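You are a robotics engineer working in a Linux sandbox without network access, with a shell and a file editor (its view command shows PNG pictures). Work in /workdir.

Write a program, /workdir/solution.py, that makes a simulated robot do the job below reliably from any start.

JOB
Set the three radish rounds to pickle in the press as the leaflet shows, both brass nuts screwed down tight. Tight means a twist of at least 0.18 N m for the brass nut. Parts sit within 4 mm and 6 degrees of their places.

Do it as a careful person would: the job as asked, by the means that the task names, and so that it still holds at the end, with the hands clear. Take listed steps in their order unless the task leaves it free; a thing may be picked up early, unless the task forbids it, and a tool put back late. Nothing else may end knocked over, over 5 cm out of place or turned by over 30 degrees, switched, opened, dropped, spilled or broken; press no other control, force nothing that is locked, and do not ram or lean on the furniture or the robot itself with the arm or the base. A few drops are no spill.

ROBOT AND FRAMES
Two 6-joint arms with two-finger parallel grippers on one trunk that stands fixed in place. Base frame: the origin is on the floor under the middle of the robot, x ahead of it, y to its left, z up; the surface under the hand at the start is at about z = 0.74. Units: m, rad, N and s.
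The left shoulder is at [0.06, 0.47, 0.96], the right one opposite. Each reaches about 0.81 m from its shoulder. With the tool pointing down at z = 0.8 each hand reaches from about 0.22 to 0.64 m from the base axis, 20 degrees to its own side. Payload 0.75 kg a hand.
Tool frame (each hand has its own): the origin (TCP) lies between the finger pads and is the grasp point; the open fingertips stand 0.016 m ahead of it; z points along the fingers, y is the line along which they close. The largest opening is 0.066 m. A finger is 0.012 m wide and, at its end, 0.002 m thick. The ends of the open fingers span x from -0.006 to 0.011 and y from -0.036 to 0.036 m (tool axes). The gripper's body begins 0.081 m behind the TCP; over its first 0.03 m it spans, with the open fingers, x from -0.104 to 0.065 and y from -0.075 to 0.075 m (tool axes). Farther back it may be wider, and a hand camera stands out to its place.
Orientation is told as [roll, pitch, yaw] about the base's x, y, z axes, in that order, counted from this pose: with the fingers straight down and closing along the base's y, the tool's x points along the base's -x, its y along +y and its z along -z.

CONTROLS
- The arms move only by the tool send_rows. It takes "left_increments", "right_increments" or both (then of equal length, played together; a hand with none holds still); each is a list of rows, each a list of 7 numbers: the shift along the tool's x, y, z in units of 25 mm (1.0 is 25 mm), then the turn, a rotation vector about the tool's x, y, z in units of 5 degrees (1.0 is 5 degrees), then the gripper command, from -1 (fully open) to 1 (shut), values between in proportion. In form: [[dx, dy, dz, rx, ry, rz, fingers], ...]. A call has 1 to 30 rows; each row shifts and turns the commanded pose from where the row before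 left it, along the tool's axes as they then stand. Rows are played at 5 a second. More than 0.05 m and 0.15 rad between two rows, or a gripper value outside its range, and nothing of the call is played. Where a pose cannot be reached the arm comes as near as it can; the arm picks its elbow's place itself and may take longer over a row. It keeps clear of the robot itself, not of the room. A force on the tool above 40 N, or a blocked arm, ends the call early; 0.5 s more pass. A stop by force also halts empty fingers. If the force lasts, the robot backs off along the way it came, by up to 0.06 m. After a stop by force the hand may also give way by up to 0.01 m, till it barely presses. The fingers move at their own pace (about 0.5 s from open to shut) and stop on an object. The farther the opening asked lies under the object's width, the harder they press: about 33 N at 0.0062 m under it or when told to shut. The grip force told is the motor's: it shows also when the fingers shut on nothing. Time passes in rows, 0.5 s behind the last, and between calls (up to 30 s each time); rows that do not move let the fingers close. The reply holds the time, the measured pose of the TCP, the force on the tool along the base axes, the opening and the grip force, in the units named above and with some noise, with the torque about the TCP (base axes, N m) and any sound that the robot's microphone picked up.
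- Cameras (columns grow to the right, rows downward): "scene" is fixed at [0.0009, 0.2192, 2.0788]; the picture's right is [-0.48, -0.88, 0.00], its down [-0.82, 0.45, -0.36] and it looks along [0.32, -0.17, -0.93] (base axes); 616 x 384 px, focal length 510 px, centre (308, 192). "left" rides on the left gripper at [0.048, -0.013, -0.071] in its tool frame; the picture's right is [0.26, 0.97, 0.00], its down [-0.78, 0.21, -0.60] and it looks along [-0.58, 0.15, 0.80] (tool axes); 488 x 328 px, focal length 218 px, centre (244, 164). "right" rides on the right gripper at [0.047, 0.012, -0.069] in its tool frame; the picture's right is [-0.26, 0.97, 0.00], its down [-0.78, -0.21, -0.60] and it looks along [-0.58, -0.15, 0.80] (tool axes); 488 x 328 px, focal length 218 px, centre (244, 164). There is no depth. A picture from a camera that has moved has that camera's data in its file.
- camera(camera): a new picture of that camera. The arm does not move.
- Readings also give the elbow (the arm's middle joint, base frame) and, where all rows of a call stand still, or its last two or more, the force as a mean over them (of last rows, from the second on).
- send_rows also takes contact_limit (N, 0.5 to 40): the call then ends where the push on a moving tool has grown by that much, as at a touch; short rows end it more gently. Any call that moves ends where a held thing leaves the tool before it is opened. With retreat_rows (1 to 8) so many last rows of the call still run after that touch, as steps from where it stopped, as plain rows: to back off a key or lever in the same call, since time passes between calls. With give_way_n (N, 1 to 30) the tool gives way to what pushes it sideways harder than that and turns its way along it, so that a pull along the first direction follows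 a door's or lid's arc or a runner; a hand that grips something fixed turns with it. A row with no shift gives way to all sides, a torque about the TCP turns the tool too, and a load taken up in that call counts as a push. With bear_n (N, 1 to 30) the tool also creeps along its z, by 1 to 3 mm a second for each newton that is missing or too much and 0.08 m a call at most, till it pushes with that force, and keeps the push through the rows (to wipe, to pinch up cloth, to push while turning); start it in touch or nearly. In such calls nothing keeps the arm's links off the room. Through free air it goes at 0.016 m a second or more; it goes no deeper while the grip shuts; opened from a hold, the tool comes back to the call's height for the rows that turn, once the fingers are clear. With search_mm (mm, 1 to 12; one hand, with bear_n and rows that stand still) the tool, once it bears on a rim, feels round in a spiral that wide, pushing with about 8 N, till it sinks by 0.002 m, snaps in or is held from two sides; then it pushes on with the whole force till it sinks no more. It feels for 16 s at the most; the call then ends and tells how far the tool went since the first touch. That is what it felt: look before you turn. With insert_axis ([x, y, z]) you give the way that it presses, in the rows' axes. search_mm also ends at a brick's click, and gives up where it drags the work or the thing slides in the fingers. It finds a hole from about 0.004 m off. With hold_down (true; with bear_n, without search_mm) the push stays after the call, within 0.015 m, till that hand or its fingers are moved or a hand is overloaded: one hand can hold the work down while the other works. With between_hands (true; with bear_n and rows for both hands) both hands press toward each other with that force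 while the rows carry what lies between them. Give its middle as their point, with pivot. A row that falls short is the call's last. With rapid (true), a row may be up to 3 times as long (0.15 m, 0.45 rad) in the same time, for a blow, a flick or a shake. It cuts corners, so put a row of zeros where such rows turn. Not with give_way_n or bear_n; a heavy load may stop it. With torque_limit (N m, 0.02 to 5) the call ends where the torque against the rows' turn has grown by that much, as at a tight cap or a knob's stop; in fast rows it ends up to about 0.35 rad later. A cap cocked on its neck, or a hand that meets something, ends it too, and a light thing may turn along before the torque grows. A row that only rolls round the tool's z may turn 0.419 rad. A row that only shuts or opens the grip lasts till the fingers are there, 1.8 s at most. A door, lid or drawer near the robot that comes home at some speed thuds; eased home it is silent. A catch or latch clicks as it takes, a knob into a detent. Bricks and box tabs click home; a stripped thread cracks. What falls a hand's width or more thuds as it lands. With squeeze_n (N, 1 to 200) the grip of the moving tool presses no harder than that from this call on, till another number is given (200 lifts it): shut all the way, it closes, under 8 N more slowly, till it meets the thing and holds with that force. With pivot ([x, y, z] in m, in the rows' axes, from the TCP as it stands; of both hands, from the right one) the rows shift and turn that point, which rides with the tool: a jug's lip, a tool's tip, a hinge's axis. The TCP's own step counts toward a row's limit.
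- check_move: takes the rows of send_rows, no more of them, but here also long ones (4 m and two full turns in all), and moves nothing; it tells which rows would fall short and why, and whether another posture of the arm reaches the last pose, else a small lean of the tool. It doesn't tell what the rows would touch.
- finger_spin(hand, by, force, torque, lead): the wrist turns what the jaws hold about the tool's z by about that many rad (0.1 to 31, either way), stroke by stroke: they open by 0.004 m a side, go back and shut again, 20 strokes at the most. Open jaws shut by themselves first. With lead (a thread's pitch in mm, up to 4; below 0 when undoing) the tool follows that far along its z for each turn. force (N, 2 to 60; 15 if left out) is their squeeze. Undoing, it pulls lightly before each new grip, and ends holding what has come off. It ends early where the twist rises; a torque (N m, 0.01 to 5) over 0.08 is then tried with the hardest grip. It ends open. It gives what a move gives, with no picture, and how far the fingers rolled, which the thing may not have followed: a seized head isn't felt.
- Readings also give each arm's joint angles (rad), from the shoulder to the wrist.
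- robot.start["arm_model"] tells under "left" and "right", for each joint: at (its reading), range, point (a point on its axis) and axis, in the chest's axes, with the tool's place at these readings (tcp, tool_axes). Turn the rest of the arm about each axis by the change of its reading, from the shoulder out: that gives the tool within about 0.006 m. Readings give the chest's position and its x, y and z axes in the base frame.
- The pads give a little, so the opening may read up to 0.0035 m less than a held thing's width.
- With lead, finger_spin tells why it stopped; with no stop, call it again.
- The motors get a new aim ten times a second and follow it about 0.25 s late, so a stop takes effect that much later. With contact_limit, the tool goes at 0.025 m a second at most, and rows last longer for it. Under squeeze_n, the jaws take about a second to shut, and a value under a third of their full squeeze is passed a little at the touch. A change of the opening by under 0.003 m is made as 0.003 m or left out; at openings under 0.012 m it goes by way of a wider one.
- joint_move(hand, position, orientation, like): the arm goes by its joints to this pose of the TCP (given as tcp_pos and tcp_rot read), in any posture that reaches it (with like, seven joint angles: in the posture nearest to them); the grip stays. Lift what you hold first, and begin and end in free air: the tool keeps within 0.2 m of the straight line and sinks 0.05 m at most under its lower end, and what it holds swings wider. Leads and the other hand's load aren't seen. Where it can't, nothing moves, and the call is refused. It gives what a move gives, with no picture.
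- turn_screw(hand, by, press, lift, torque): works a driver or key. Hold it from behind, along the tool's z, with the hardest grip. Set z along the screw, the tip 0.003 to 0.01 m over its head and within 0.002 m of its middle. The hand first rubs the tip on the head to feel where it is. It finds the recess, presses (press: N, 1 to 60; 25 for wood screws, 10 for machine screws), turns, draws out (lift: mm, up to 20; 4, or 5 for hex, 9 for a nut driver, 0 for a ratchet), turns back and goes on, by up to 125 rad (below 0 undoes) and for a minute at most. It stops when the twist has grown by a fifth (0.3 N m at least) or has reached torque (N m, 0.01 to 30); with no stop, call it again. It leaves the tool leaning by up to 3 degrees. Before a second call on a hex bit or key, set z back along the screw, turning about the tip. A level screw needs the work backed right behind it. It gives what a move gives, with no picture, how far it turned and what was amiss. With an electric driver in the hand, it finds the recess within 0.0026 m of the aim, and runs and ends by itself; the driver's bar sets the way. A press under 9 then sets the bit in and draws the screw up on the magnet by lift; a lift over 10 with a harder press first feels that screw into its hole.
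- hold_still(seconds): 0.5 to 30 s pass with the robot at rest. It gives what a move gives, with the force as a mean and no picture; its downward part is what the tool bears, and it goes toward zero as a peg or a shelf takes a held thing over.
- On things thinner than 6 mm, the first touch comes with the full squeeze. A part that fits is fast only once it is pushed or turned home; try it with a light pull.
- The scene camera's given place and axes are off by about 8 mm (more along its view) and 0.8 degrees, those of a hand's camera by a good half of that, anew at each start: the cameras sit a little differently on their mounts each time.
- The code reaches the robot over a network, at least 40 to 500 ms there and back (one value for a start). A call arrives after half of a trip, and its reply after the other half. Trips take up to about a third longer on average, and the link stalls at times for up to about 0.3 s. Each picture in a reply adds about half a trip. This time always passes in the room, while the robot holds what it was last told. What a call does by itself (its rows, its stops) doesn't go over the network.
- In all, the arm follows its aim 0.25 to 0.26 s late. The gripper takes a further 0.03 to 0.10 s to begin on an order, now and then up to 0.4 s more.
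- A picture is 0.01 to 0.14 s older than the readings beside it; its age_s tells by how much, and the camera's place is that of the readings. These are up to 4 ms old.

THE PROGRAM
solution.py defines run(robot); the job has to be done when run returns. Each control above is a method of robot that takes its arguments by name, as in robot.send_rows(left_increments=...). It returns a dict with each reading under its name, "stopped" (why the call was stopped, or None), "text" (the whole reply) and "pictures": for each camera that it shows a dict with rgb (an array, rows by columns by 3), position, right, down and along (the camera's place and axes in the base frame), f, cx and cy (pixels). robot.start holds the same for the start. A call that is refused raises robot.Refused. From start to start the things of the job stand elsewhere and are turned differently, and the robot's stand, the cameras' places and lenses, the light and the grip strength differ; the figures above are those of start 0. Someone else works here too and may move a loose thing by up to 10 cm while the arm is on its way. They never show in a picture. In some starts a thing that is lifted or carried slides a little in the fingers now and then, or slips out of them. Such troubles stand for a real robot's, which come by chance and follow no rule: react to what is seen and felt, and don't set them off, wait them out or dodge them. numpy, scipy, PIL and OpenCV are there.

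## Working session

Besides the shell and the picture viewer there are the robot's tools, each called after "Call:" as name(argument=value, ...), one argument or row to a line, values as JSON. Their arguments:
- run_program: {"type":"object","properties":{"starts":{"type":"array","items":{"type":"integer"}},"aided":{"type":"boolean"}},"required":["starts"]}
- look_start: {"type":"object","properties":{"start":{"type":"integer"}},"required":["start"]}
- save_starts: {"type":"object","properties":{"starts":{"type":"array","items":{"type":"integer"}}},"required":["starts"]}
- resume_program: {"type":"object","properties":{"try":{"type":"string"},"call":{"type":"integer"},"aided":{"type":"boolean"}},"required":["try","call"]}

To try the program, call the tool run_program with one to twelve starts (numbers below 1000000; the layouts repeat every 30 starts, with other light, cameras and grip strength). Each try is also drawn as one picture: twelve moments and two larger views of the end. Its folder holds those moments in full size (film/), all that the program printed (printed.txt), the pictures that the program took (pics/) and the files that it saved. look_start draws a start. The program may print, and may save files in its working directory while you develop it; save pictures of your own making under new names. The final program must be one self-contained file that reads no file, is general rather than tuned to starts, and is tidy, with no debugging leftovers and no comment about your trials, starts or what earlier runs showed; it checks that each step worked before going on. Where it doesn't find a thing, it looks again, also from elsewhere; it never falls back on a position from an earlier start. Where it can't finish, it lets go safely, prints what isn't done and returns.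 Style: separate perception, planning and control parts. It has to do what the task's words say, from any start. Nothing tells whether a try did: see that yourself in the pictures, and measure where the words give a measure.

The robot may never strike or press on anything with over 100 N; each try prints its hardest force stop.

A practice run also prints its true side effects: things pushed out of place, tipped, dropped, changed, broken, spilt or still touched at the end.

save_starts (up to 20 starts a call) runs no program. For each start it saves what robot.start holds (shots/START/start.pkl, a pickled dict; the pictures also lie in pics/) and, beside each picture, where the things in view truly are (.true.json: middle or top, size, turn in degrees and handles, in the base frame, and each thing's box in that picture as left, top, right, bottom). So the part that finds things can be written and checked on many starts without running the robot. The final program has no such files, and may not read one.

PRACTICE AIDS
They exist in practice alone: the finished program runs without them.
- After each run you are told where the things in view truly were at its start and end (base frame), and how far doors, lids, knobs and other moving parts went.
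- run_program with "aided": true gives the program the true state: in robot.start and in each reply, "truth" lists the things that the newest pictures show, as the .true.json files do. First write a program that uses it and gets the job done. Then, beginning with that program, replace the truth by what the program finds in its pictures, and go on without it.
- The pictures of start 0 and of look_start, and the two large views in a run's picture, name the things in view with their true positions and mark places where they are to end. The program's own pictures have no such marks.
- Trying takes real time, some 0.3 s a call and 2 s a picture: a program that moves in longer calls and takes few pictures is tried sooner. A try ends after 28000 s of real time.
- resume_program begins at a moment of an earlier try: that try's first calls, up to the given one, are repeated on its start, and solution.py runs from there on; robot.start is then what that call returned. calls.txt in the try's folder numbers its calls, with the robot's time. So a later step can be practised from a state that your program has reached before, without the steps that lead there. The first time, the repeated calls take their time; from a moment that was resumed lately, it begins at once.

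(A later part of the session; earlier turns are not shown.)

```bash
cd /workdir; cat src/32_survey* src/40_poses* src/41_room* src/42_grips*
```

```text
# ======================================================================================
# Perception: finding things on the table
# ======================================================================================

BACK = 0.715  # the work area ends this far ahead


class Raster:
    """Square cells over the work area; rows run along x and columns along y."""

    ORIGIN, EXTENT = np.array([0.12, -0.66]), np.array([0.72, 1.32])

    def __init__(self, cell):
        self.cell = cell
        self.shape = tuple(np.round(self.EXTENT / cell).astype(int))

    def points(self, z):
        cells = np.dstack(np.indices(self.shape))
        return np.dstack([self.ORIGIN + (cells + 0.5) * self.cell, np.full(self.shape, z)])

    def cells(self, points):
        cells = ((points[..., :2] - self.ORIGIN) / self.cell).astype(np.int32)
        return cells[..., 0].clip(0, self.shape[0] - 1), cells[..., 1].clip(0, self.shape[1] - 1)

    def hull(self, points):
        cells = (points[:, :2] - self.ORIGIN) / self.cell - 0.5
        return cv2.convexHull(np.round(cells[:, ::-1]).astype(np.int32))

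    def resampled(self, image):
        return cv2.resize(image.astype(np.float32), self.shape[::-1], interpolation=cv2.INTER_NEAREST)

    def disc(self, radius):
        return cv2.getStructuringElement(cv2.MORPH_ELLIPSE, (2 * round(radius / self.cell) + 1,) * 2)


def ramp(values, low, high):
    return np.clip((values - low) / (high - low), 0, 1).astype(np.float32)


class TopView:
    """A picture laid flat on the table, with its colours told relative to the table's."""

    RASTER, LEVEL = Raster(0.003), TABLE_Z + 0.014

    def __init__(self, picture):
        self.picture = picture
        self.points = self.RASTER.points(self.LEVEL)
        pixels = picture.project(np.eye(4), self.points)
        self.seen = sample(picture.blocked, pixels) == 0
        logs = np.log(sample(cv2.GaussianBlur(picture.rgb, (0, 0), 0.7), pixels) + 8)
        colours = np.dstack([logs[..., 0] - logs[..., 1], logs[..., 2] - logs[..., 1], logs[..., 1]])
        middle = (np.abs(self.points[..., :2] - [0.49, 0]) < [0.2, 0.33]).all(2) & self.seen
        pale = colours[middle & (colours[..., 2] > 4.5) & (colours[..., 0] < 0.04)]
        table = np.median(pale, axis=0) if len(pale) else np.zeros(3)
        red, blue, light = np.moveaxis(colours - table, 2, 0)
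        self.whiteness = (blue + light).astype(np.float32)
        self.classes = {
            "brown": ramp(red, 0.14, 0.26) * ramp(-light, 0.1, 0.22),
            "green": ramp(-red, 0.2, 0.35) * ramp(-blue, 0.15, 0.3),
            "tan": ramp(red - blue, 0.1, 0.25) * ramp(light, -0.45, -0.3) * ramp(red, -0.06, 0),
            "gold": ramp(-blue, 0.33, 0.5) * ramp(red, -0.2, -0.05) * ramp(light, -0.8, -0.55),
            "blue": ramp(blue - red, 0.18, 0.3) * ramp(blue, 0.02, 0.12),
        }
        painted = (np.abs(red) < 0.085) & (np.abs(blue) < 0.11) & (np.abs(light + 0.15) < 0.5)
        wooden = (np.abs(red - 0.1) < 0.1) & (np.abs(blue + 0.2) < 0.2) & (np.abs(light) < 0.35)
        smooth = np.hypot(*np.gradient(self.whiteness)) < 0.035
        self.table = (painted | wooden & (self.points[..., 1] < 0)) & smooth & self.seen
        self.top = self._table_top(painted & self.seen)
        reach = np.min([np.linalg.norm(self.points[..., :2] - s[:2], axis=2)
                        for s in SHOULDER.values()], axis=0)
        self.area = (self.top > 0) & self.seen & (reach < 0.80) & (self.points[..., 0] < 0.76)

    def _table_top(self, painted):
        """The hull of the broad patches that have the table's colour."""
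        painted = cv2.morphologyEx(painted.astype(np.uint8), cv2.MORPH_OPEN, self.RASTER.disc(0.012))
        _, labels, stats, _ = cv2.connectedComponentsWithStats(painted)
        broad = self.points[(painted > 0) & (stats[labels, cv2.CC_STAT_AREA] > 600)]
        top = np.zeros_like(painted)
        return cv2.fillConvexPoly(top, self.RASTER.hull(broad), 1) if len(broad) else top

    def _mean(self, image, stencil):
        stencil = stencil.astype(np.float32) / stencil.sum()
        seen = self.seen.astype(np.float32)
        return cv2.filter2D(image * seen, -1, stencil) / np.maximum(cv2.filter2D(seen, -1, stencil), 0.6)

    def _scores(self, shape, yaw):
        """How well the shape, so turned, matches at each cell."""
        half = math.ceil((shape.size[0] / 2 + 0.03) / self.RASTER.cell)
        offsets = (np.dstack(np.indices((2 * half + 1,) * 2)) - half) * self.RASTER.cell
        local = offsets @ rot_z(yaw)[:2, :2]
        outside = ((np.abs(local) - shape.size[:2] / 2).max(2) if shape.symmetry
                   else np.linalg.norm(local, axis=2) - shape.size[0] / 2)
        inside, ring = outside < -0.002, (outside > 0.003) & (outside < 0.012)
        if shape is RADISH:
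            sector = np.arctan2(local[..., 1], local[..., 0]) // (math.pi / 3)
            around = np.sort([self._mean(self.whiteness, ring & (sector == k)) for k in range(-3, 3)], 0)
            contrast = self._mean(self.whiteness, inside) - (around[-1] + around[-2]) / 2
            return 4 * np.minimum(contrast, self._mean(self.whiteness, inside) + 0.2)
        if shape is TUB:
            inside &= (np.abs(local) > [0.09, 0.046]).any(2)
        image = self.classes[CUE_NAMES[shape.cue[0]]]
        return self._mean(image, inside) - self._mean(image, ring)

    def candidates(self, shape, count):
        """Where the shape may lie, the most likely first, as points at LEVEL and turns."""
        yaws = np.arange(0, shape.symmetry or 0.01, math.pi / 24)
        scores = np.array([self._scores(shape, yaw) for yaw in yaws])
        best, found = scores.max(0) * self.area, []
        while len(found) < count and best.max() > 0.22:
            cell = np.unravel_index(best.argmax(), best.shape)
            found.append((self.points[cell], yaws[scores[:, cell[0], cell[1]].argmax()]))
            best[np.linalg.norm(self.points - self.points[cell], axis=2) < 0.7 * shape.size[1]] = 0
        return found


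class Thing:
    """A part on the table; seat is its pose along the tub's axes once it is in place."""

    def __init__(self, shape, T=None):
        self.shape, self.pose, self.seat = shape, T, None

    @property
    def position(self):
        return self.pose[:3, 3]


def resting_doubt(shape, shift_mm, turn_deg):
    """Covariance of a thing that lies flat; a round one may lean on the board's edge."""
    height, tilt = (2.0, 0.7) if shape.symmetry else (3.0, 5.0)
    return spread(np.array([shift_mm, shift_mm, height]), np.array([tilt, tilt, turn_deg]))


# How a thing may sit in the fingers, along the tool's axes.
HOLD_DOUBT = spread(np.array([2.5, 1.0, 3.0]), np.array([1.5, 3.0, 1.5]))


class World:
    """Where the parts are, where the table is bare, and where other things stand."""

    def __init__(self):
        self.tub, self.grid, self.plate = Thing(TUB), Thing(GRID), Thing(PLATE)
        self.bar, self.board = Thing(BAR), Thing(BOARD)
        self.radishes, self.nuts = [Thing(RADISH) for _ in range(3)], [Thing(NUT) for _ in range(2)]
        self.things = [self.tub, self.board, self.grid, self.plate, self.bar, *self.radishes, *self.nuts]
        self.bare = self.clutter = None

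    def others(self, *excluded):
        return [(t.shape, t.pose) for t in self.things if t.pose is not None and t not in excluded]

    def missing(self):
        return [t for t in self.things if t.pose is None and t is not self.board]

    def loose_within(self, points, *excluded):
        """The parts, not yet in place, that reach into the hull of these points; nearest first."""
        def outline(corners):
            return cv2.convexHull(np.float32(corners[:, :2] / MM))

        loose = [t for t in self.things[2:] if t.seat is None and t not in excluded and
                 cv2.intersectConvexConvex(outline(points), outline(apply(t.pose, t.shape.corners)))[0]]
        return sorted(loose, key=lambda t: np.linalg.norm(t.position - points.mean(0)))

    def set_tub(self, T):
        self.tub.pose = T
        for thing in self.things:
            if thing.seat is not None:
                thing.pose = T @ thing.seat

    def level_under(self, point, *excluded):
        """Height of whatever a thing with its middle over this point would rest on."""
        tops = [(T[2, 3], shape.top_at(apply(inverse(T), point)))
                for shape, T in self.others(*excluded) if shape.symmetry]
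        return max((base + top for base, top in tops if top), default=TABLE_Z)

    def _confirm(self, view, thing, point, yaw):
        """Fit the thing at a candidate place; None if the picture does not bear it out."""
        eye, shape = view.picture.place[:3, 3], thing.shape
        level = TABLE_Z if shape in (TUB, BOARD) else self.level_under(point, thing)
        top = level + shape.centres[0, 2] + shape.slabs[0, 2]
        x, y, _ = eye + (point - eye) * (eye[2] - top) / (eye[2] - point[2])
        sighting = fit(view.picture, shape, flat_pose(x, y, yaw, level),
                       resting_doubt(shape, 6, 4), self.others(thing), tries=2)
        return sighting if sighting.support > 0.45 and sighting.count >= 12 else None

    def search(self, picture, wanted):
        """Find those of the wanted things that have no pose."""
        view = TopView(picture)
        for shape in dict.fromkeys(t.shape for t in wanted if t.pose is None):
            kin = [t for t in self.things if t.shape is shape]
            for point, yaw in view.candidates(shape, len(kin) + 2):
                thing = next((t for t in kin if t.pose is None and t in wanted), None)
                sighting = thing and self._confirm(view, thing, point, yaw)
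                if sighting and all(np.linalg.norm((t.pose - sighting.pose)[:2, 3]) > 0.7 * shape.size[0]
                                    for t in kin if t.pose is not None):
                    thing.pose = sighting.pose

    def renew(self, picture):
        """Drop the poses that the picture does not bear out, and search for those things."""
        for thing in self.things:
            if thing.pose is not None and thing.seat is None:
                sighting = fit(picture, thing.shape, thing.pose, resting_doubt(thing.shape, 5, 3),
                               self.others(thing), tries=1)
                if sighting.support < 0.45 or sighting.count < 12:
                    thing.pose = None
                elif np.abs(apply(sighting.pose - thing.pose, thing.shape.corners)).max() > 0.006:
                    thing.pose = sighting.pose
        self.search(picture, self.things)
        if self.tub.pose is not None:
            self.set_tub(self.tub.pose)

    def chart(self, picture):
        """Take what is neither table nor one of the parts for clutter to be kept clear of."""
        view = TopView(picture)
        parts, eye = np.zeros_like(view.top), picture.place[:3, 3]
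        for shape, T in self.others():
            corners = apply(T, shape.corners)
            thrown = eye + (corners - eye) * (eye[2] - view.LEVEL) / (eye[2] - corners[:, 2:])
            cv2.fillConvexPoly(parts, view.RASTER.hull(np.vstack([corners, thrown])), 1)
        ahead = view.points[..., 0]
        clutter = ~view.table & ((view.top > 0) | (ahead > 0.36))
        clutter = cv2.morphologyEx(clutter.astype(np.uint8), cv2.MORPH_CLOSE, view.RASTER.disc(0.006))
        clutter[cv2.dilate(parts, view.RASTER.disc(0.012)) > 0] = 0
        clutter = cv2.morphologyEx(clutter, cv2.MORPH_OPEN, view.RASTER.disc(0.015))
        depth = cv2.distanceTransform(clutter, cv2.DIST_L2, 3) * view.RASTER.cell
        # One picture gives no heights: broad things count as taller, and the back as a wall.
        self.clutter = np.maximum(clutter * (TABLE_Z + 0.055 + 0.3 * depth), TABLE_Z + 1.5 * (ahead - BACK))
        self.bare = (view.top > 0) & (self.clutter <= TABLE_Z)


def scene_picture(record, correction=np.eye(4)):
    return Picture(record["rgb"], correction @ told_place(record), told_lens(record))


def scene_correction(record, rough_tub, tub):
    """The motion of the scene camera that makes it agree with the hands about the tub."""
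    picture = scene_picture(record)
    doubt = carried(spread(np.array([8, 8, 20]), 0.8), picture.place, rough_tub)
    seen = fit(picture, TUB, rough_tub, doubt / 4 + resting_doubt(TUB, 3, 1)).pose
    level = flat_pose(*seen[:2, 3], yaw_of(seen), seen[2, 3])
    return flat_pose(*tub[:2, 3], yaw_of(tub)) @ inverse(level)


# ======================================================================================
# Planning: poses that a hand can reach
# ======================================================================================

def bearing(hand, point):
    """Direction of a point as seen from the shoulder."""
    return math.atan2(*(point[:2] - SHOULDER[hand][:2])[::-1])


def tool_turn(facing, lean=0.0, toward=None):
    """The camera looks along facing; the fingers lean from the vertical toward a direction."""
    toward = facing if toward is None else toward
    return rot_exp(lean * heading(toward - math.pi / 2)) @ rot_z(facing) @ POINTING_DOWN


def reach_slack(model, T):
    """How far the arm is from its limits at one pose or a stack of poses (rad)."""
    q1, q2, q3, q4, q5, q6 = np.moveaxis(joints_for(model.hand, T) - model.offsets, -1, 0)
    return np.min([1.16 - q2, (q3 - 0.56) / 2, 2.6 - q3, 2.0 - np.abs(q1), 1.9 - np.abs(q4),
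                   (q5 - 0.15) / 2, 2.12 - q5, 2.85 - np.abs(q6)], axis=0)


def within_reach(model, T):
    """T, drawn back toward the shoulder as far as the elbow needs."""
    while (joints_for(model.hand, T) - model.offsets)[2] < 0.62:
        T = shifted(T, -0.003 * heading(bearing(model.hand, wrist_of(T))))
    return T


def park_pose(hand):
    position = np.array([0.27, -0.60 * SIDE[hand], 1.05])
    return pose(position, tool_turn(0.0))


def view_pose(hand, point, swing, lean, distance):
    """A tool pose whose camera sees the point beside the fingertips."""
    outward = bearing(hand, point)
    R = tool_turn(outward + SIDE[hand] * swing, lean, outward)
    sight = unit([-0.3, -0.1 * SIDE[hand], 1.0])
    return pose(point - R @ (CAMERA_MOUNT[hand][:3, 3] + distance * sight), R)


def easing(length):
    """Shares of a way that is so many rows long, with the last rows slowing down."""
    left = np.r_[np.arange(math.ceil(length - 0.6) - 1, -1, -1) + 0.6, 0.15]
    return np.r_[1 - left[left < length] / max(length, 1e-6), 1.0]


def straight_path(hand, start, goal, pace):
    step = difference(start, goal)
    length = max(np.linalg.norm(step[:3]) / pace, np.linalg.norm(step[3:]) / (4 * pace))
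    return [joints_for(hand, blend(start, goal, share)) for share in easing(length)]


def joint_path(start, goal, pace):
    length = max(np.linalg.norm((goal - start)[:3]) * 0.5 / pace,
                 np.linalg.norm((goal - start)[3:]) / (3.5 * pace))
    return [start + share * (goal - start) for share in easing(length)]


# ======================================================================================
# Planning: the room that a hand needs
# ======================================================================================

def box_points(low, high, spacing):
    """Points on the faces of a box."""
    axes = [np.linspace(a, b, 2 + int((b - a) / spacing)) for a, b in zip(low, high)]
    points = np.array(list(itertools.product(*axes)))
    return points[((points == low) | (points == high)).any(1)]


@functools.lru_cache(maxsize=None)
def hand_points(hand, opening):
    """Points on a hand, in its tool frame; all but the fingers are taken a little too large."""
    points = []
    for behind_tip in (0, 5, 10, 16, 22, 29, 36, 44, 53, 62, 72):
        flare = max(behind_tip - 44, 0) * 0.4
        for x in np.linspace(-4 - 0.172 * behind_tip - flare, 9 + 0.243 * behind_tip + flare / 4, 4):
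            for y in opening / MM / 2 + np.array([0, 2.2 + 0.3 * behind_tip]):
                points += [(x, y, 16 - behind_tip), (x, -y, 16 - behind_tip)]
    camera_y = CAMERA_MOUNT[hand][1, 3] / MM
    rail = box_points((-32, -79, -100), (32, 79, -66), 13)
    camera = box_points((34, camera_y - 16, -100), (66, camera_y + 16, -54), 13)
    housing = box_points((-119, -29, -139), (-32, 29, -80), 15)
    wrist = [circle(84, 14)[0] - depth * UP for depth in range(115, 220, 20)]
    return np.vstack([points, rail, camera, housing, *wrist]) * MM


def underside_points(shape):
    half = shape.size / 2
    if not shape.symmetry:
        return np.vstack([circle(shape.size[0], 16)[0], circle(half[0], 6)[0]])
    return box_points((-half[0], -half[1], 0), (half[0], half[1], 0), 0.009)


class Terrain:
    """The heights of all that stands on the table, but for some excluded things."""

    RASTER = Raster(0.001)
    MARGINS = (0.0, 0.002, 0.004, 0.007, 0.012)

    def __init__(self, world, *excluded):
        solids = [apply(T, corners) for shape, T in world.others(*excluded)
                  for corners in shape.footprints]
        heights = np.full(self.RASTER.shape, TABLE_Z, np.float32)
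        for corners in sorted(solids, key=lambda corners: corners[:, 2].max()):
            cv2.fillConvexPoly(heights, self.RASTER.hull(corners), corners[:, 2].max())
        self.heights = np.maximum(heights, self.RASTER.resampled(world.clutter))
        self.bare = self.RASTER.resampled(world.bare) > 0
        self.layers = [cv2.dilate(self.heights, self.RASTER.disc(m)) for m in self.MARGINS]

    def reserve(self, points):
        """Nothing is to be put down within the hull of these points."""
        self.bare = cv2.fillConvexPoly(self.bare.astype(np.uint8), self.RASTER.hull(points), 0) > 0

    def room(self, tools, points):
        """For each tool pose, the widest margin that its points keep; below 0 if they collide."""
        placed = apply_all(tools, points)
        cells = self.RASTER.cells(placed)
        cleared = sum((placed[..., 2] > layer[cells]).all(1) for layer in self.layers)
        return np.r_[-1.0, self.MARGINS][cleared]

    def crowding(self, shape, poses, margin):
        """For each pose of a thing, how much of it lacks this margin of free, level ground."""
        free = (self.bare & (np.abs(self.heights - poses[0, 2, 3]) < 0.003)).astype(np.uint8)
        gaps = cv2.distanceTransform(free, cv2.DIST_L2, 3) * self.RASTER.cell
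        cells = self.RASTER.cells(apply_all(poses, underside_points(shape)))
        return np.maximum(1 - gaps[cells] / margin, 0).sum(1)


def route(model, terrain, points, start, goal, pace):
    """Joint angles that lead from start to goal, up and over whatever lies between."""
    for level in np.arange(min(start[2, 3], goal[2, 3]), 1.1, 0.015):
        ends = [T if T[2, 3] >= level else within_reach(model, raised(T, level - T[2, 3]))
                for T in (start, goal)]
        first, last = joints_for(model.hand, np.array(ends))
        tools = np.array([forward(model.hand, q) for q in np.linspace(first, last, 40)])
        if terrain.room(raised(tools, -0.018), points).min() >= Terrain.MARGINS[-1]:
            break
    path = joint_path(first, last, pace)
    if ends[0] is not start:
        path = straight_path(model.hand, start, ends[0], 0.6 * pace) + path
    if ends[1] is not goal:
        path += straight_path(model.hand, ends[1], goal, 0.6 * pace)
    return path


# ======================================================================================
# Planning: how each part can be held, and where it belongs
# ======================================================================================

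PINCH = np.array([2.5, 0.0, 8.0]) * MM  # the point of the tool that is put on a grip's spot
# Shut fingers that slide a thing: how far they lean, and how far the hand is swung (degrees).
PRESS_STYLES = [(0, 0), (20, 0), (33, 0), (40, 0), (47, 0),
                *((lean, side * swing) for lean, swing in ((34, 90), (40, 90), (40, 30), (47, 60))
                  for side in (-1, 1))]
LEANS = (-30, -25, -20, -15, -8, 0, 8, 15, 20, 25, 30, 35, 40, 45)


class Grips:
    """Tool poses along a thing's own axes. The fingers always close level."""

    def __init__(self, shape, spots, facings, width, squeeze):
        styles = list(itertools.product(spots, np.radians(facings), np.radians(LEANS)))
        turns = [tool_turn(facing, lean) for _, facing, lean in styles]
        self.poses = np.array([pose(np.array(spot) * MM - R @ PINCH, R)
                               for (spot, _, _), R in zip(styles, turns)])
        self.spots = np.array([spot for spot, _, _ in styles]) * MM
        self.leans = np.array([lean for _, _, lean in styles])
        self.costs = 0.6 * self.leans ** 2 + 8 * np.linalg.norm(self.spots[:, :2], axis=1)
        self.turns = np.array([turn_pose(yaw) for yaw in
                               np.arange(0, 6.28, shape.symmetry or math.pi / 12)])
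        self.width, self.squeeze = width * MM, squeeze


GRIPS = {
    GRID: Grips(GRID, [(27.5, y, 16) for y in (-20, -10, 0, 10, 20)], (-90, 90), 3, 20),
    RADISH: Grips(RADISH, [(0, 0, 15)], (0,), 46, 12),
    PLATE: Grips(PLATE, [(x, 0, 25) for x in (-22, -11, 0, 11, 22)], (0,), 22, 30),
    BAR: Grips(BAR, [(x, 0, 11) for x in (-72, -35, 0, 35, 72)], (0,), 32, 40),
    NUT: Grips(NUT, [(0, 0, 12)], (0,), 28, 20),
    POST: Grips(POST, [(0, 0, 50), (0, 0, 77)], (0,), 18, 40),
}

# A seat lies along the tub's axes; a part enters it from so high, and styles tells which grips do.
Seat = namedtuple("Seat", "name shape pose entry styles")


def seat(name, shape, x, z, entry, styles=True):
    return Seat(name, shape, pose(np.array([x, 0, z]) * MM), (entry - z) * MM, styles)


GRID_SEAT = seat("the grid in the tub", GRID, 0, 17, 66)
RADISH_SEATS = [seat(f"a radish round in bay {k + 2}", RADISH, 55 * k, 22, 66) for k in (0, -1, 1)]
PLATE_SEAT = seat("the plate on the rounds", PLATE, 0, 44, 66)
BAR_SEAT = seat("the bar on the posts", BAR, 0, 85, 119,
                (GRIPS[BAR].leans >= 0) & (GRIPS[BAR].spots[:, 0] < -0.05))
NUT_SEATS = [seat(f"nut {k + 1} screwed tight", NUT, 107 * side, 101, 119, GRIPS[NUT].leans == 0)
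             for k, side in enumerate((-1, 1))]
```

```bash
cd /workdir; cat src/43_planner* src/50_arm*
```

```text
# ======================================================================================
# Planning: the next move that brings a part nearer to its seat
# ======================================================================================

# The hand takes the thing at thing.pose @ turn @ grip and lets it go at target @ grip.
Carry = namedtuple("Carry", "merit thing hand grip turn opening target seat")
Option = namedtuple("Option", "merit turn")
Slide = namedtuple("Slide", "thing hand press shift")
Drag = namedtuple("Drag", "hand post grip shift")

TUB_REACH = (0.475, 0.008)  # no farther ahead and aside, each hand gets straight over its post
BOARD_LEEWAY = 0.028


def flood(regions, source):
    """Steps from the source cell to each cell, where each step keeps within one of the regions."""
    steps = np.full(regions[0].shape, np.inf)
    steps[source] = 0
    for count in range(1, sum(steps.shape)):
        kernel = cv2.getStructuringElement(cv2.MORPH_CROSS if count % 2 else cv2.MORPH_RECT, (3, 3))
        for region in regions:
            front = cv2.dilate((region & (steps < count)).astype(np.uint8), kernel) > 0
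            steps[front & region & np.isinf(steps)] = count
    return steps


def upright(T):
    return flat_pose(*T[:2, 3], yaw_of(T), T[2, 3])


def widened(points, margin):
    return np.vstack([points + offset for offset in circle(2 * margin, 8)[0]])


class Planner:
    """Chooses hands, grips and stopovers by the reach and the room that they leave."""

    def __init__(self, world, models):
        self.world, self.models = world, models
        self.random = np.random.default_rng(0)
        self.board_moved = False  # it is eased aside once at the most

    def _merits(self, hand, terrain, shape, T, opening, rise=0.05):
        """Merit of each grip (rows) at each turn that leaves the thing the same (columns)."""
        grips, model = GRIPS[shape], self.models[hand]
        tools = (T @ grips.turns)[None] @ grips.poses[:, None]
        slack = np.minimum(reach_slack(model, tools), reach_slack(model, raised(tools, rise)))
        room = np.full(slack.shape, -1.0)
        room[slack > 0] = terrain.room(tools[slack > 0], hand_points(hand, opening))
        merits = np.minimum(slack / 0.08, 1) + 0.1 * slack + 14 * np.sqrt(np.abs(room))
        return np.where(room < 0, -np.inf, merits - grips.costs[:, None] / 2)

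    def _options(self, terrain, shape, T, opening, rise=0.05, styles=True):
        """For each hand and grip: its merit at the best of those turns, and that turn."""
        merits = np.array([self._merits(hand, terrain, shape, T, opening, rise) for hand in SIDE])
        return Option(np.where(styles, merits.max(2), -np.inf), merits.argmax(2))

    def _seat_options(self, terrain, seat):
        return self._options(terrain, seat.shape, self.world.tub.pose @ seat.pose,
                             GRIPS[seat.shape].width, seat.entry + 0.005, seat.styles)

    def _pick_options(self, terrain, thing):
        """Open wide where there is room, else narrowly."""
        found = []
        for gap, cost in ((0.016, 0.0), (0.007, 0.6)):
            opening = GRIPS[thing.shape].width + gap
            option = self._options(terrain, thing.shape, upright(thing.pose), opening)
            found.append((Option(option.merit - cost, option.turn), opening))
        return found

    @staticmethod
    def _pairing(first, second):
        """Merits of holding on from one pose to the other; the worse end counts the more."""
        return np.minimum(first.merit, second.merit) + (first.merit + second.merit) / 2

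    def _carry(self, thing, picks, place, target, seat=None):
        grips, carries = GRIPS[thing.shape], []
        for pick, opening in picks:
            merits = self._pairing(pick, place)
            best = np.unravel_index(merits.argmax(), merits.shape)
            carries.append(Carry(merits[best], thing, list(SIDE)[best[0]], grips.poses[best[1]],
                                 grips.turns[pick.turn[best]], opening,
                                 target @ grips.turns[place.turn[best]], seat))
        return self._best(carries)

    @staticmethod
    def _best(carries):
        return max((c for c in carries if c and c.merit > -np.inf), key=lambda c: c.merit, default=None)

    def direct(self, thing, seat):
        terrain = Terrain(self.world, thing)
        return self._carry(thing, self._pick_options(terrain, thing), self._seat_options(terrain, seat),
                           self.world.tub.pose @ seat.pose, seat)

    def _free_spots(self, terrain, thing):
        """Poses on the table or the board at which the thing would lie well clear of all else."""
        places = list(itertools.product(np.arange(0.24, 0.64, 0.015), np.arange(-0.4, 0.41, 0.015)))
        yaws = np.arange(0, thing.shape.symmetry or 0.1, math.pi / 8)
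        spots = []
        for level, margin in ((TABLE_Z, 0.016), (TABLE_Z + BOARD.size[2], 0.008)):
            poses = np.array([flat_pose(x, y, yaw, level) for x, y in places for yaw in yaws])
            spots += list(poses[terrain.crowding(thing.shape, poses, margin) == 0])
        return [spots[k] for k in self.random.permutation(len(spots))[:300]]

    def stopover(self, thing, seat=None, keep_off=None):
        """A carry to a free spot: one from which the seat is reached, or one off the given points."""
        terrain, shape = Terrain(self.world, thing), thing.shape
        if keep_off is not None:
            terrain.reserve(keep_off)
        picks = self._pick_options(terrain, thing)
        if not any(np.isfinite(pick.merit).any() for pick, _ in picks):
            return None
        onward, carries = seat and self._seat_options(terrain, seat), []
        for spot in self._free_spots(terrain, thing):
            place = self._options(terrain, shape, spot, picks[0][1])
            carry = self._carry(thing, picks, place, spot)
            if carry:
                legs = sorted((carry.merit, self._pairing(place, onward if seat else place).max()))
                way = np.linalg.norm(spot[:3, 3] - thing.position)
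                carries.append(carry._replace(merit=0.8 * legs[0] + 0.2 * legs[1] - way - 0.8))
        return self._best(carries)

    def _presses(self, thing, shifts, passable):
        """Ways to put shut fingertips on top of the thing, and at which shifts each is feasible."""
        shape, presses, feasible = thing.shape, [], []
        around = Terrain(self.world, thing)
        itself = Terrain(self.world, *(t for t in self.world.things if t is not thing))
        spots = np.array(list(itertools.product((0, -1, 1), (0, -1, 1), (0,))), float)
        spots = (spots if shape.symmetry else unit(spots)) * (shape.size / 2 - 0.011)
        for spot, (lean, swing), hand in itertools.product(spots, np.radians(PRESS_STYLES), SIDE):
            point = apply(thing.pose, spot + shape.top_at(spot) * UP)
            R = tool_turn(bearing(hand, point) + swing, lean, bearing(hand, point))
            press = pose(point - R @ [PINCH[0], 0, FINGERTIP], R)
            press = raised(press, np.abs(R[2, :2]) @ [0.0065, 0.0022])
            if itself.room(raised(press, 0.003)[None], hand_points(hand, 0.0)) > 0:
                tools, model = shifted(press, shifts), self.models[hand]
                fine = passable & (reach_slack(model, raised(tools, -0.012)) > 0.005)
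                fine &= reach_slack(model, raised(tools, 0.03)) > 0
                fine[fine] = around.room(raised(tools[fine], 0.003), hand_points(hand, 0.0)) >= 0.004
                presses.append((hand, press))
                feasible.append(fine)
        return presses, np.array(feasible)

    def slide(self, thing, seat):
        """A straight slide toward the nearest place from which the thing can be carried home."""
        terrain, shape, half = Terrain(self.world, thing), thing.shape, 26
        here, cells = (half, half), np.dstack(np.indices((2 * half + 1,) * 2))
        shifts = (cells - here) @ np.eye(2, 3) * 0.01
        poses = shifted(flat_pose(*thing.position[:2], yaw_of(thing.pose)), shifts)
        crowding = terrain.crowding(shape, poses.reshape(-1, 4, 4), 0.008).reshape(poses.shape[:2])
        presses, feasible = self._presses(thing, shifts, crowding <= crowding[here] + 0.5)
        regions = [feasible[[hand == other for other, _ in presses]].any(0) for hand in SIDE]
        way, onward = flood(regions, here), self._seat_options(terrain, seat)
        merits = np.full(way.shape, -np.inf)
        for cell in map(tuple, cells[np.isfinite(way) & (crowding == 0) & (cells.sum(2) % 2 == 0)]):
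            pick = self._options(terrain, shape, poses[cell], GRIPS[shape].width + 0.016)
            merits[cell] = self._pairing(pick, onward).max() - 0.04 * way[cell]
        if np.isinf(merits.max()):
            return None
        rest = flood(regions, np.unravel_index(merits.argmax(), merits.shape))
        for cell in sorted(map(tuple, cells[rest < rest[here] - 1]), key=lambda c: rest[c] + 0.3 * way[c]):
            rows, columns = np.round(np.linspace(here, cell, 2 * half)).astype(int).T
            for k in np.flatnonzero(feasible[:, rows, columns].all(1)):
                return Slide(thing, *presses[k], shifts[cell])
        return None

    def unblock(self, thing):
        """A carry that takes a loose neighbour away from the thing."""
        around = widened(apply(thing.pose, thing.shape.corners), 0.09)
        for other in self.world.loose_within(around, thing):
            carry = self.stopover(other, keep_off=around)
            if carry:
                return carry
        return None

    def next_move(self, things, seat):
        """The best move toward putting one of these alike things on the seat."""
        direct = self._best(self.direct(thing, seat) for thing in things)
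        if direct and direct.merit > 2.8:
            return direct
        if np.isinf(self._seat_options(Terrain(self.world), seat).merit.max()):
            return None
        return (self._best([direct, *(self.stopover(thing, seat) for thing in things)])
                or next(filter(None, (self.slide(thing, seat) for thing in things)), None)
                or self.unblock(things[0]))

    def _tub_place(self, tub):
        """The place for the tub between the arms, and how far the board keeps it from there."""
        yaw = yaw_of(tub) - wrap(yaw_of(tub) - math.pi / 2, math.pi)
        place = flat_pose(min(tub[0, 3], TUB_REACH[0]), np.clip(tub[1, 3], -TUB_REACH[1], TUB_REACH[1]),
                          yaw, tub[2, 3])
        terrain = Terrain(self.world, *(t for t in self.world.things if t is not self.world.board))
        allowed = terrain.crowding(TUB, tub[None], 0.006)[0] + 0.5
        for short in np.arange(0, 0.08, 0.004):
            lane = np.array([blend(tub, shifted(place, [short, 0, 0]), k / 5) for k in range(1, 6)])
            if terrain.crowding(TUB, lane, 0.006).max() <= allowed:
                return lane[-1], short
        return place, 0.0

    def _board_slide(self, distance):
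        shifts = np.linspace(0, [-min(distance, BOARD_LEEWAY), 0, 0], 4)
        presses, feasible = self._presses(self.world.board, shifts, np.ones(4, bool))
        usable = np.flatnonzero(feasible.all(1))
        return Slide(self.world.board, *presses[usable[0]], shifts[-1]) if len(usable) else None

    def tub_move(self):
        """The next move that brings the tub within easy reach of both arms; None once it is."""
        tub = self.world.tub
        place, short = self._tub_place(upright(tub.pose))
        if short > 0.01 and not self.board_moved:
            self.board_moved = True
            return self._board_slide(short + 0.004) or self.tub_move()
        if max(np.linalg.norm(((place - tub.pose) @ post)[:2, 3]) for post in POST_PLACES) < 0.009:
            return None
        lane = np.vstack([apply(T, TUB.footprints[0]) for T in (tub.pose, place)])
        for thing in self.world.loose_within(lane, tub):
            carry = self.stopover(thing, keep_off=widened(lane, 0.02))
            if carry:
                return carry
        with_tub, without = Terrain(self.world), Terrain(self.world, tub)
        grips, drags = GRIPS[POST], []
        for post, hand in itertools.product(POST_PLACES, SIDE):
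            start = upright(tub.pose) @ post
            shift = (place @ post - start)[:3, 3]
            merits = np.minimum(self._merits(hand, with_tub, POST, start, grips.width + 0.016),
                                self._merits(hand, without, POST, shifted(start, shift), grips.width))
            style, turn = np.unravel_index(merits.argmax(), merits.shape)
            pulling = shift @ unit(start[:3, 3] - tub.position)
            if merits.max() > -np.inf and np.linalg.norm(shift) > 0.005:
                drags.append((pulling + np.linalg.norm(shift) + 0.001 * merits.max(),
                              Drag(hand, post, grips.turns[turn] @ grips.poses[style], shift)))
        return max(drags, key=lambda drag: drag[0])[1] if drags else None


# ======================================================================================
# Control: a soft arm with friction in its joints
# ======================================================================================

class Setback(Exception):
    """A step did not go as planned; it can be tried afresh."""


class Arm:
    """Moves one tool to true poses, making up for joint offsets, sag and friction."""

    FRICTION = np.array([3.5, 7.5, 4.0, 1.0, 0.5, 2.0]) * 1e-3  # how far a moving joint trails
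    BORNE = 0.008  # the tool rests on something once it stays this far above its command

    def __init__(self, robot, hand):
        self.robot, self.hand, self.model = robot, hand, ArmModel(hand)
        self.way, self.sag = np.zeros(6), np.zeros(6)
        self.fingers = -1.0
        self.load = self.hold = None  # the thing in the fingers, and its pose along the tool's axes
        self._read(robot.start)
        self.command = read_pose(robot.start, hand)
        self.aim = self.joints

    def _read(self, reply):
        self.reply = reply
        self.joints = joints_for(self.hand, read_pose(reply, self.hand))
        self.opening = reply[self.hand + "_opening"]

    @property
    def true_joints(self):
        return self.joints + self.model.offsets

    @property
    def tool(self):
        return self.model.tool(self.joints)

    def _anchor(self):
        """After a stop or a built-in skill the command starts from where the tool stands."""
        self.command, self.aim = forward(self.hand, self.joints), self.joints
        self.way = np.zeros(6)

    def _play(self, commands, **options):
        rows = []
        for target in commands:
            step = difference(self.command, target)
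            count = max(1, math.ceil(np.linalg.norm(step[:3]) / 0.048),
                        math.ceil(np.linalg.norm(step[3:]) / 0.145))
            start = self.command
            for k in range(1, count + 1):
                waypoint = blend(start, target, k / count)
                step = difference(self.command, waypoint)
                rows.append([*map(float, step[:3] / 0.025), *map(float, np.degrees(step[3:]) / 5),
                             self.fingers])
                self.command = waypoint
        for first in range(0, len(rows), 30):
            self._read(self.robot.send_rows(**{self.hand + "_increments": rows[first:first + 30]},
                                            **options))
            if self.reply["stopped"] or "out of reach" in self.reply["text"]:
                self._anchor()
                raise Setback(f"the {self.hand} arm stopped short ({self.reply['stopped']})")

    def follow(self, path, start=None, **options):
        """Go through true joint angles; a joint that turns back is aimed beyond its friction.

        The way is reckoned from where the arm is, or from start if something holds it back.
        """
        previous, commands = self.true_joints if start is None else start, []
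        for wanted in path:
            change = np.where(np.abs(wanted - previous) > 1e-3, wanted - previous, 0.0)
            way = np.where(change != 0, np.sign(change), self.way)
            self.aim = self.aim + change + (way - self.way) * self.FRICTION
            self.aim[2] = max(self.aim[2], 0.3)
            self.way, previous = way, previous + change
            commands.append(forward(self.hand, self.aim))
        self._play(commands, **options)

    def move(self, goal, pace=0.015):
        """Straight through free air."""
        self.follow(straight_path(self.hand, self.tool, goal, pace))

    def push(self, start, goal, pace=0.015):
        """Move the command as from start to goal, whatever holds the tool back."""
        self.follow(straight_path(self.hand, start, goal, pace), joints_for(self.hand, start))

    def nudge(self, goal):
        """A short step. The big joints stick, so the smaller ones do their last millimetres."""
        now, wanted = self.true_joints, joints_for(self.hand, goal)
        if abs(wanted[0] - now[0]) < 0.0035:
            wanted[0] = now[0]
        kept = np.r_[wanted[0], now[1:]]
        lever = (wrist_of(forward(self.hand, kept + 1e-4 * np.eye(6)[2]))
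                 - wrist_of(forward(self.hand, kept))) / 1e-4
        gap = wrist_of(goal) - wrist_of(forward(self.hand, kept))
        bend = gap[2] / lever[2] if abs(gap[2]) > 0.0015 else 0.0
        if np.linalg.norm(gap - bend * lever) < 0.0025 and abs(gap[2]) < 0.007:
            wanted[1:3] = now[1:3] + [0, bend]
        wrist = wrist_of(forward(self.hand, wanted))
        across = (goal[:2, 3] - wrist[:2]) / HAND_LENGTH
        axis = np.r_[across, -math.sqrt(1 - across @ across)]
        R = rot_exp(np.cross(goal[:3, 2], axis)) @ goal[:3, :3]
        wanted = joints_for(self.hand, pose(wrist + HAND_LENGTH * axis, R))
        self.follow([now + 0.7 * (wanted - now), wanted])

    def miss(self, goal):
        """How far the tool is off sideways, in height and in its turn about the vertical."""
        gap = self.tool[:3, 3] - goal[:3, 3]
        return np.linalg.norm(gap[:2]), gap[2], rot_log(self.tool[:3, :3] @ goal[:3, :3].T)[2]

    def settle(self, goal, within, height=0.003, turn=0.012):
        for _ in range(6):
            aside, above, twist = self.miss(goal)
            if aside < within and abs(above) < height and abs(twist) < turn:
                break
            self.nudge(goal)
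        self.note_sag()

    def descend(self, goal, stride=0.008):
        """Down till something bears the tool, and no farther than goal; tells whether it met it."""
        level = self.tool[2, 3]
        while level > goal[2, 3]:
            start = raised(self.tool, level - self.tool[2, 3])
            level = max(level - stride, goal[2, 3])
            self.push(start, raised(goal, level - goal[2, 3]))
            if self.tool[2, 3] - level > self.BORNE:
                self.push(raised(self.tool, level - self.tool[2, 3]), self.tool)
                return True
        return False

    def relax(self):
        """Take the command back to where the tool is, so that it no longer pushes."""
        self.aim, self.way = self.joints + self.sag, np.zeros(6)
        self._play([blend(self.command, forward(self.hand, self.aim), share) for share in (0.5, 1.0)])

    def note_sag(self):
        """In free air: by how much the aim has to differ from the joints just to hold them."""
        self.sag = self.aim - self.joints - self.way * self.FRICTION

    def jump(self, goal):
        """Go by the robot's own joint move, which also sets the command anew."""
        aim = joints_for(self.hand, goal) - self.model.offsets
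        command = forward(self.hand, aim)
        angles = Rotation.from_matrix(command[:3, :3] @ POINTING_DOWN).as_euler("xyz")
        self._read(self.robot.joint_move(hand=self.hand, position=command[:3, 3].tolist(),
                                         orientation=angles.tolist(),
                                         like=np.insert(aim, 2, 0.0).tolist()))
        self.command, self.aim, self.way = command, aim, np.zeros(6)

    def set_fingers(self, opening, **options):
        fingers = float(np.clip(1 - 2 * opening / FULL_OPENING, -1, 1))
        if fingers != self.fingers:
            self.fingers = fingers
            self._play([self.command], **options)

    def shoot(self):
        record = self.robot.camera(camera=self.hand)["pictures"][self.hand]
        joints = joints_for(self.hand, told_place(record) @ inverse(CAMERA_MOUNT[self.hand]))
        return Shot(self.hand, record["rgb"], told_lens(record), joints, self.opening)
```

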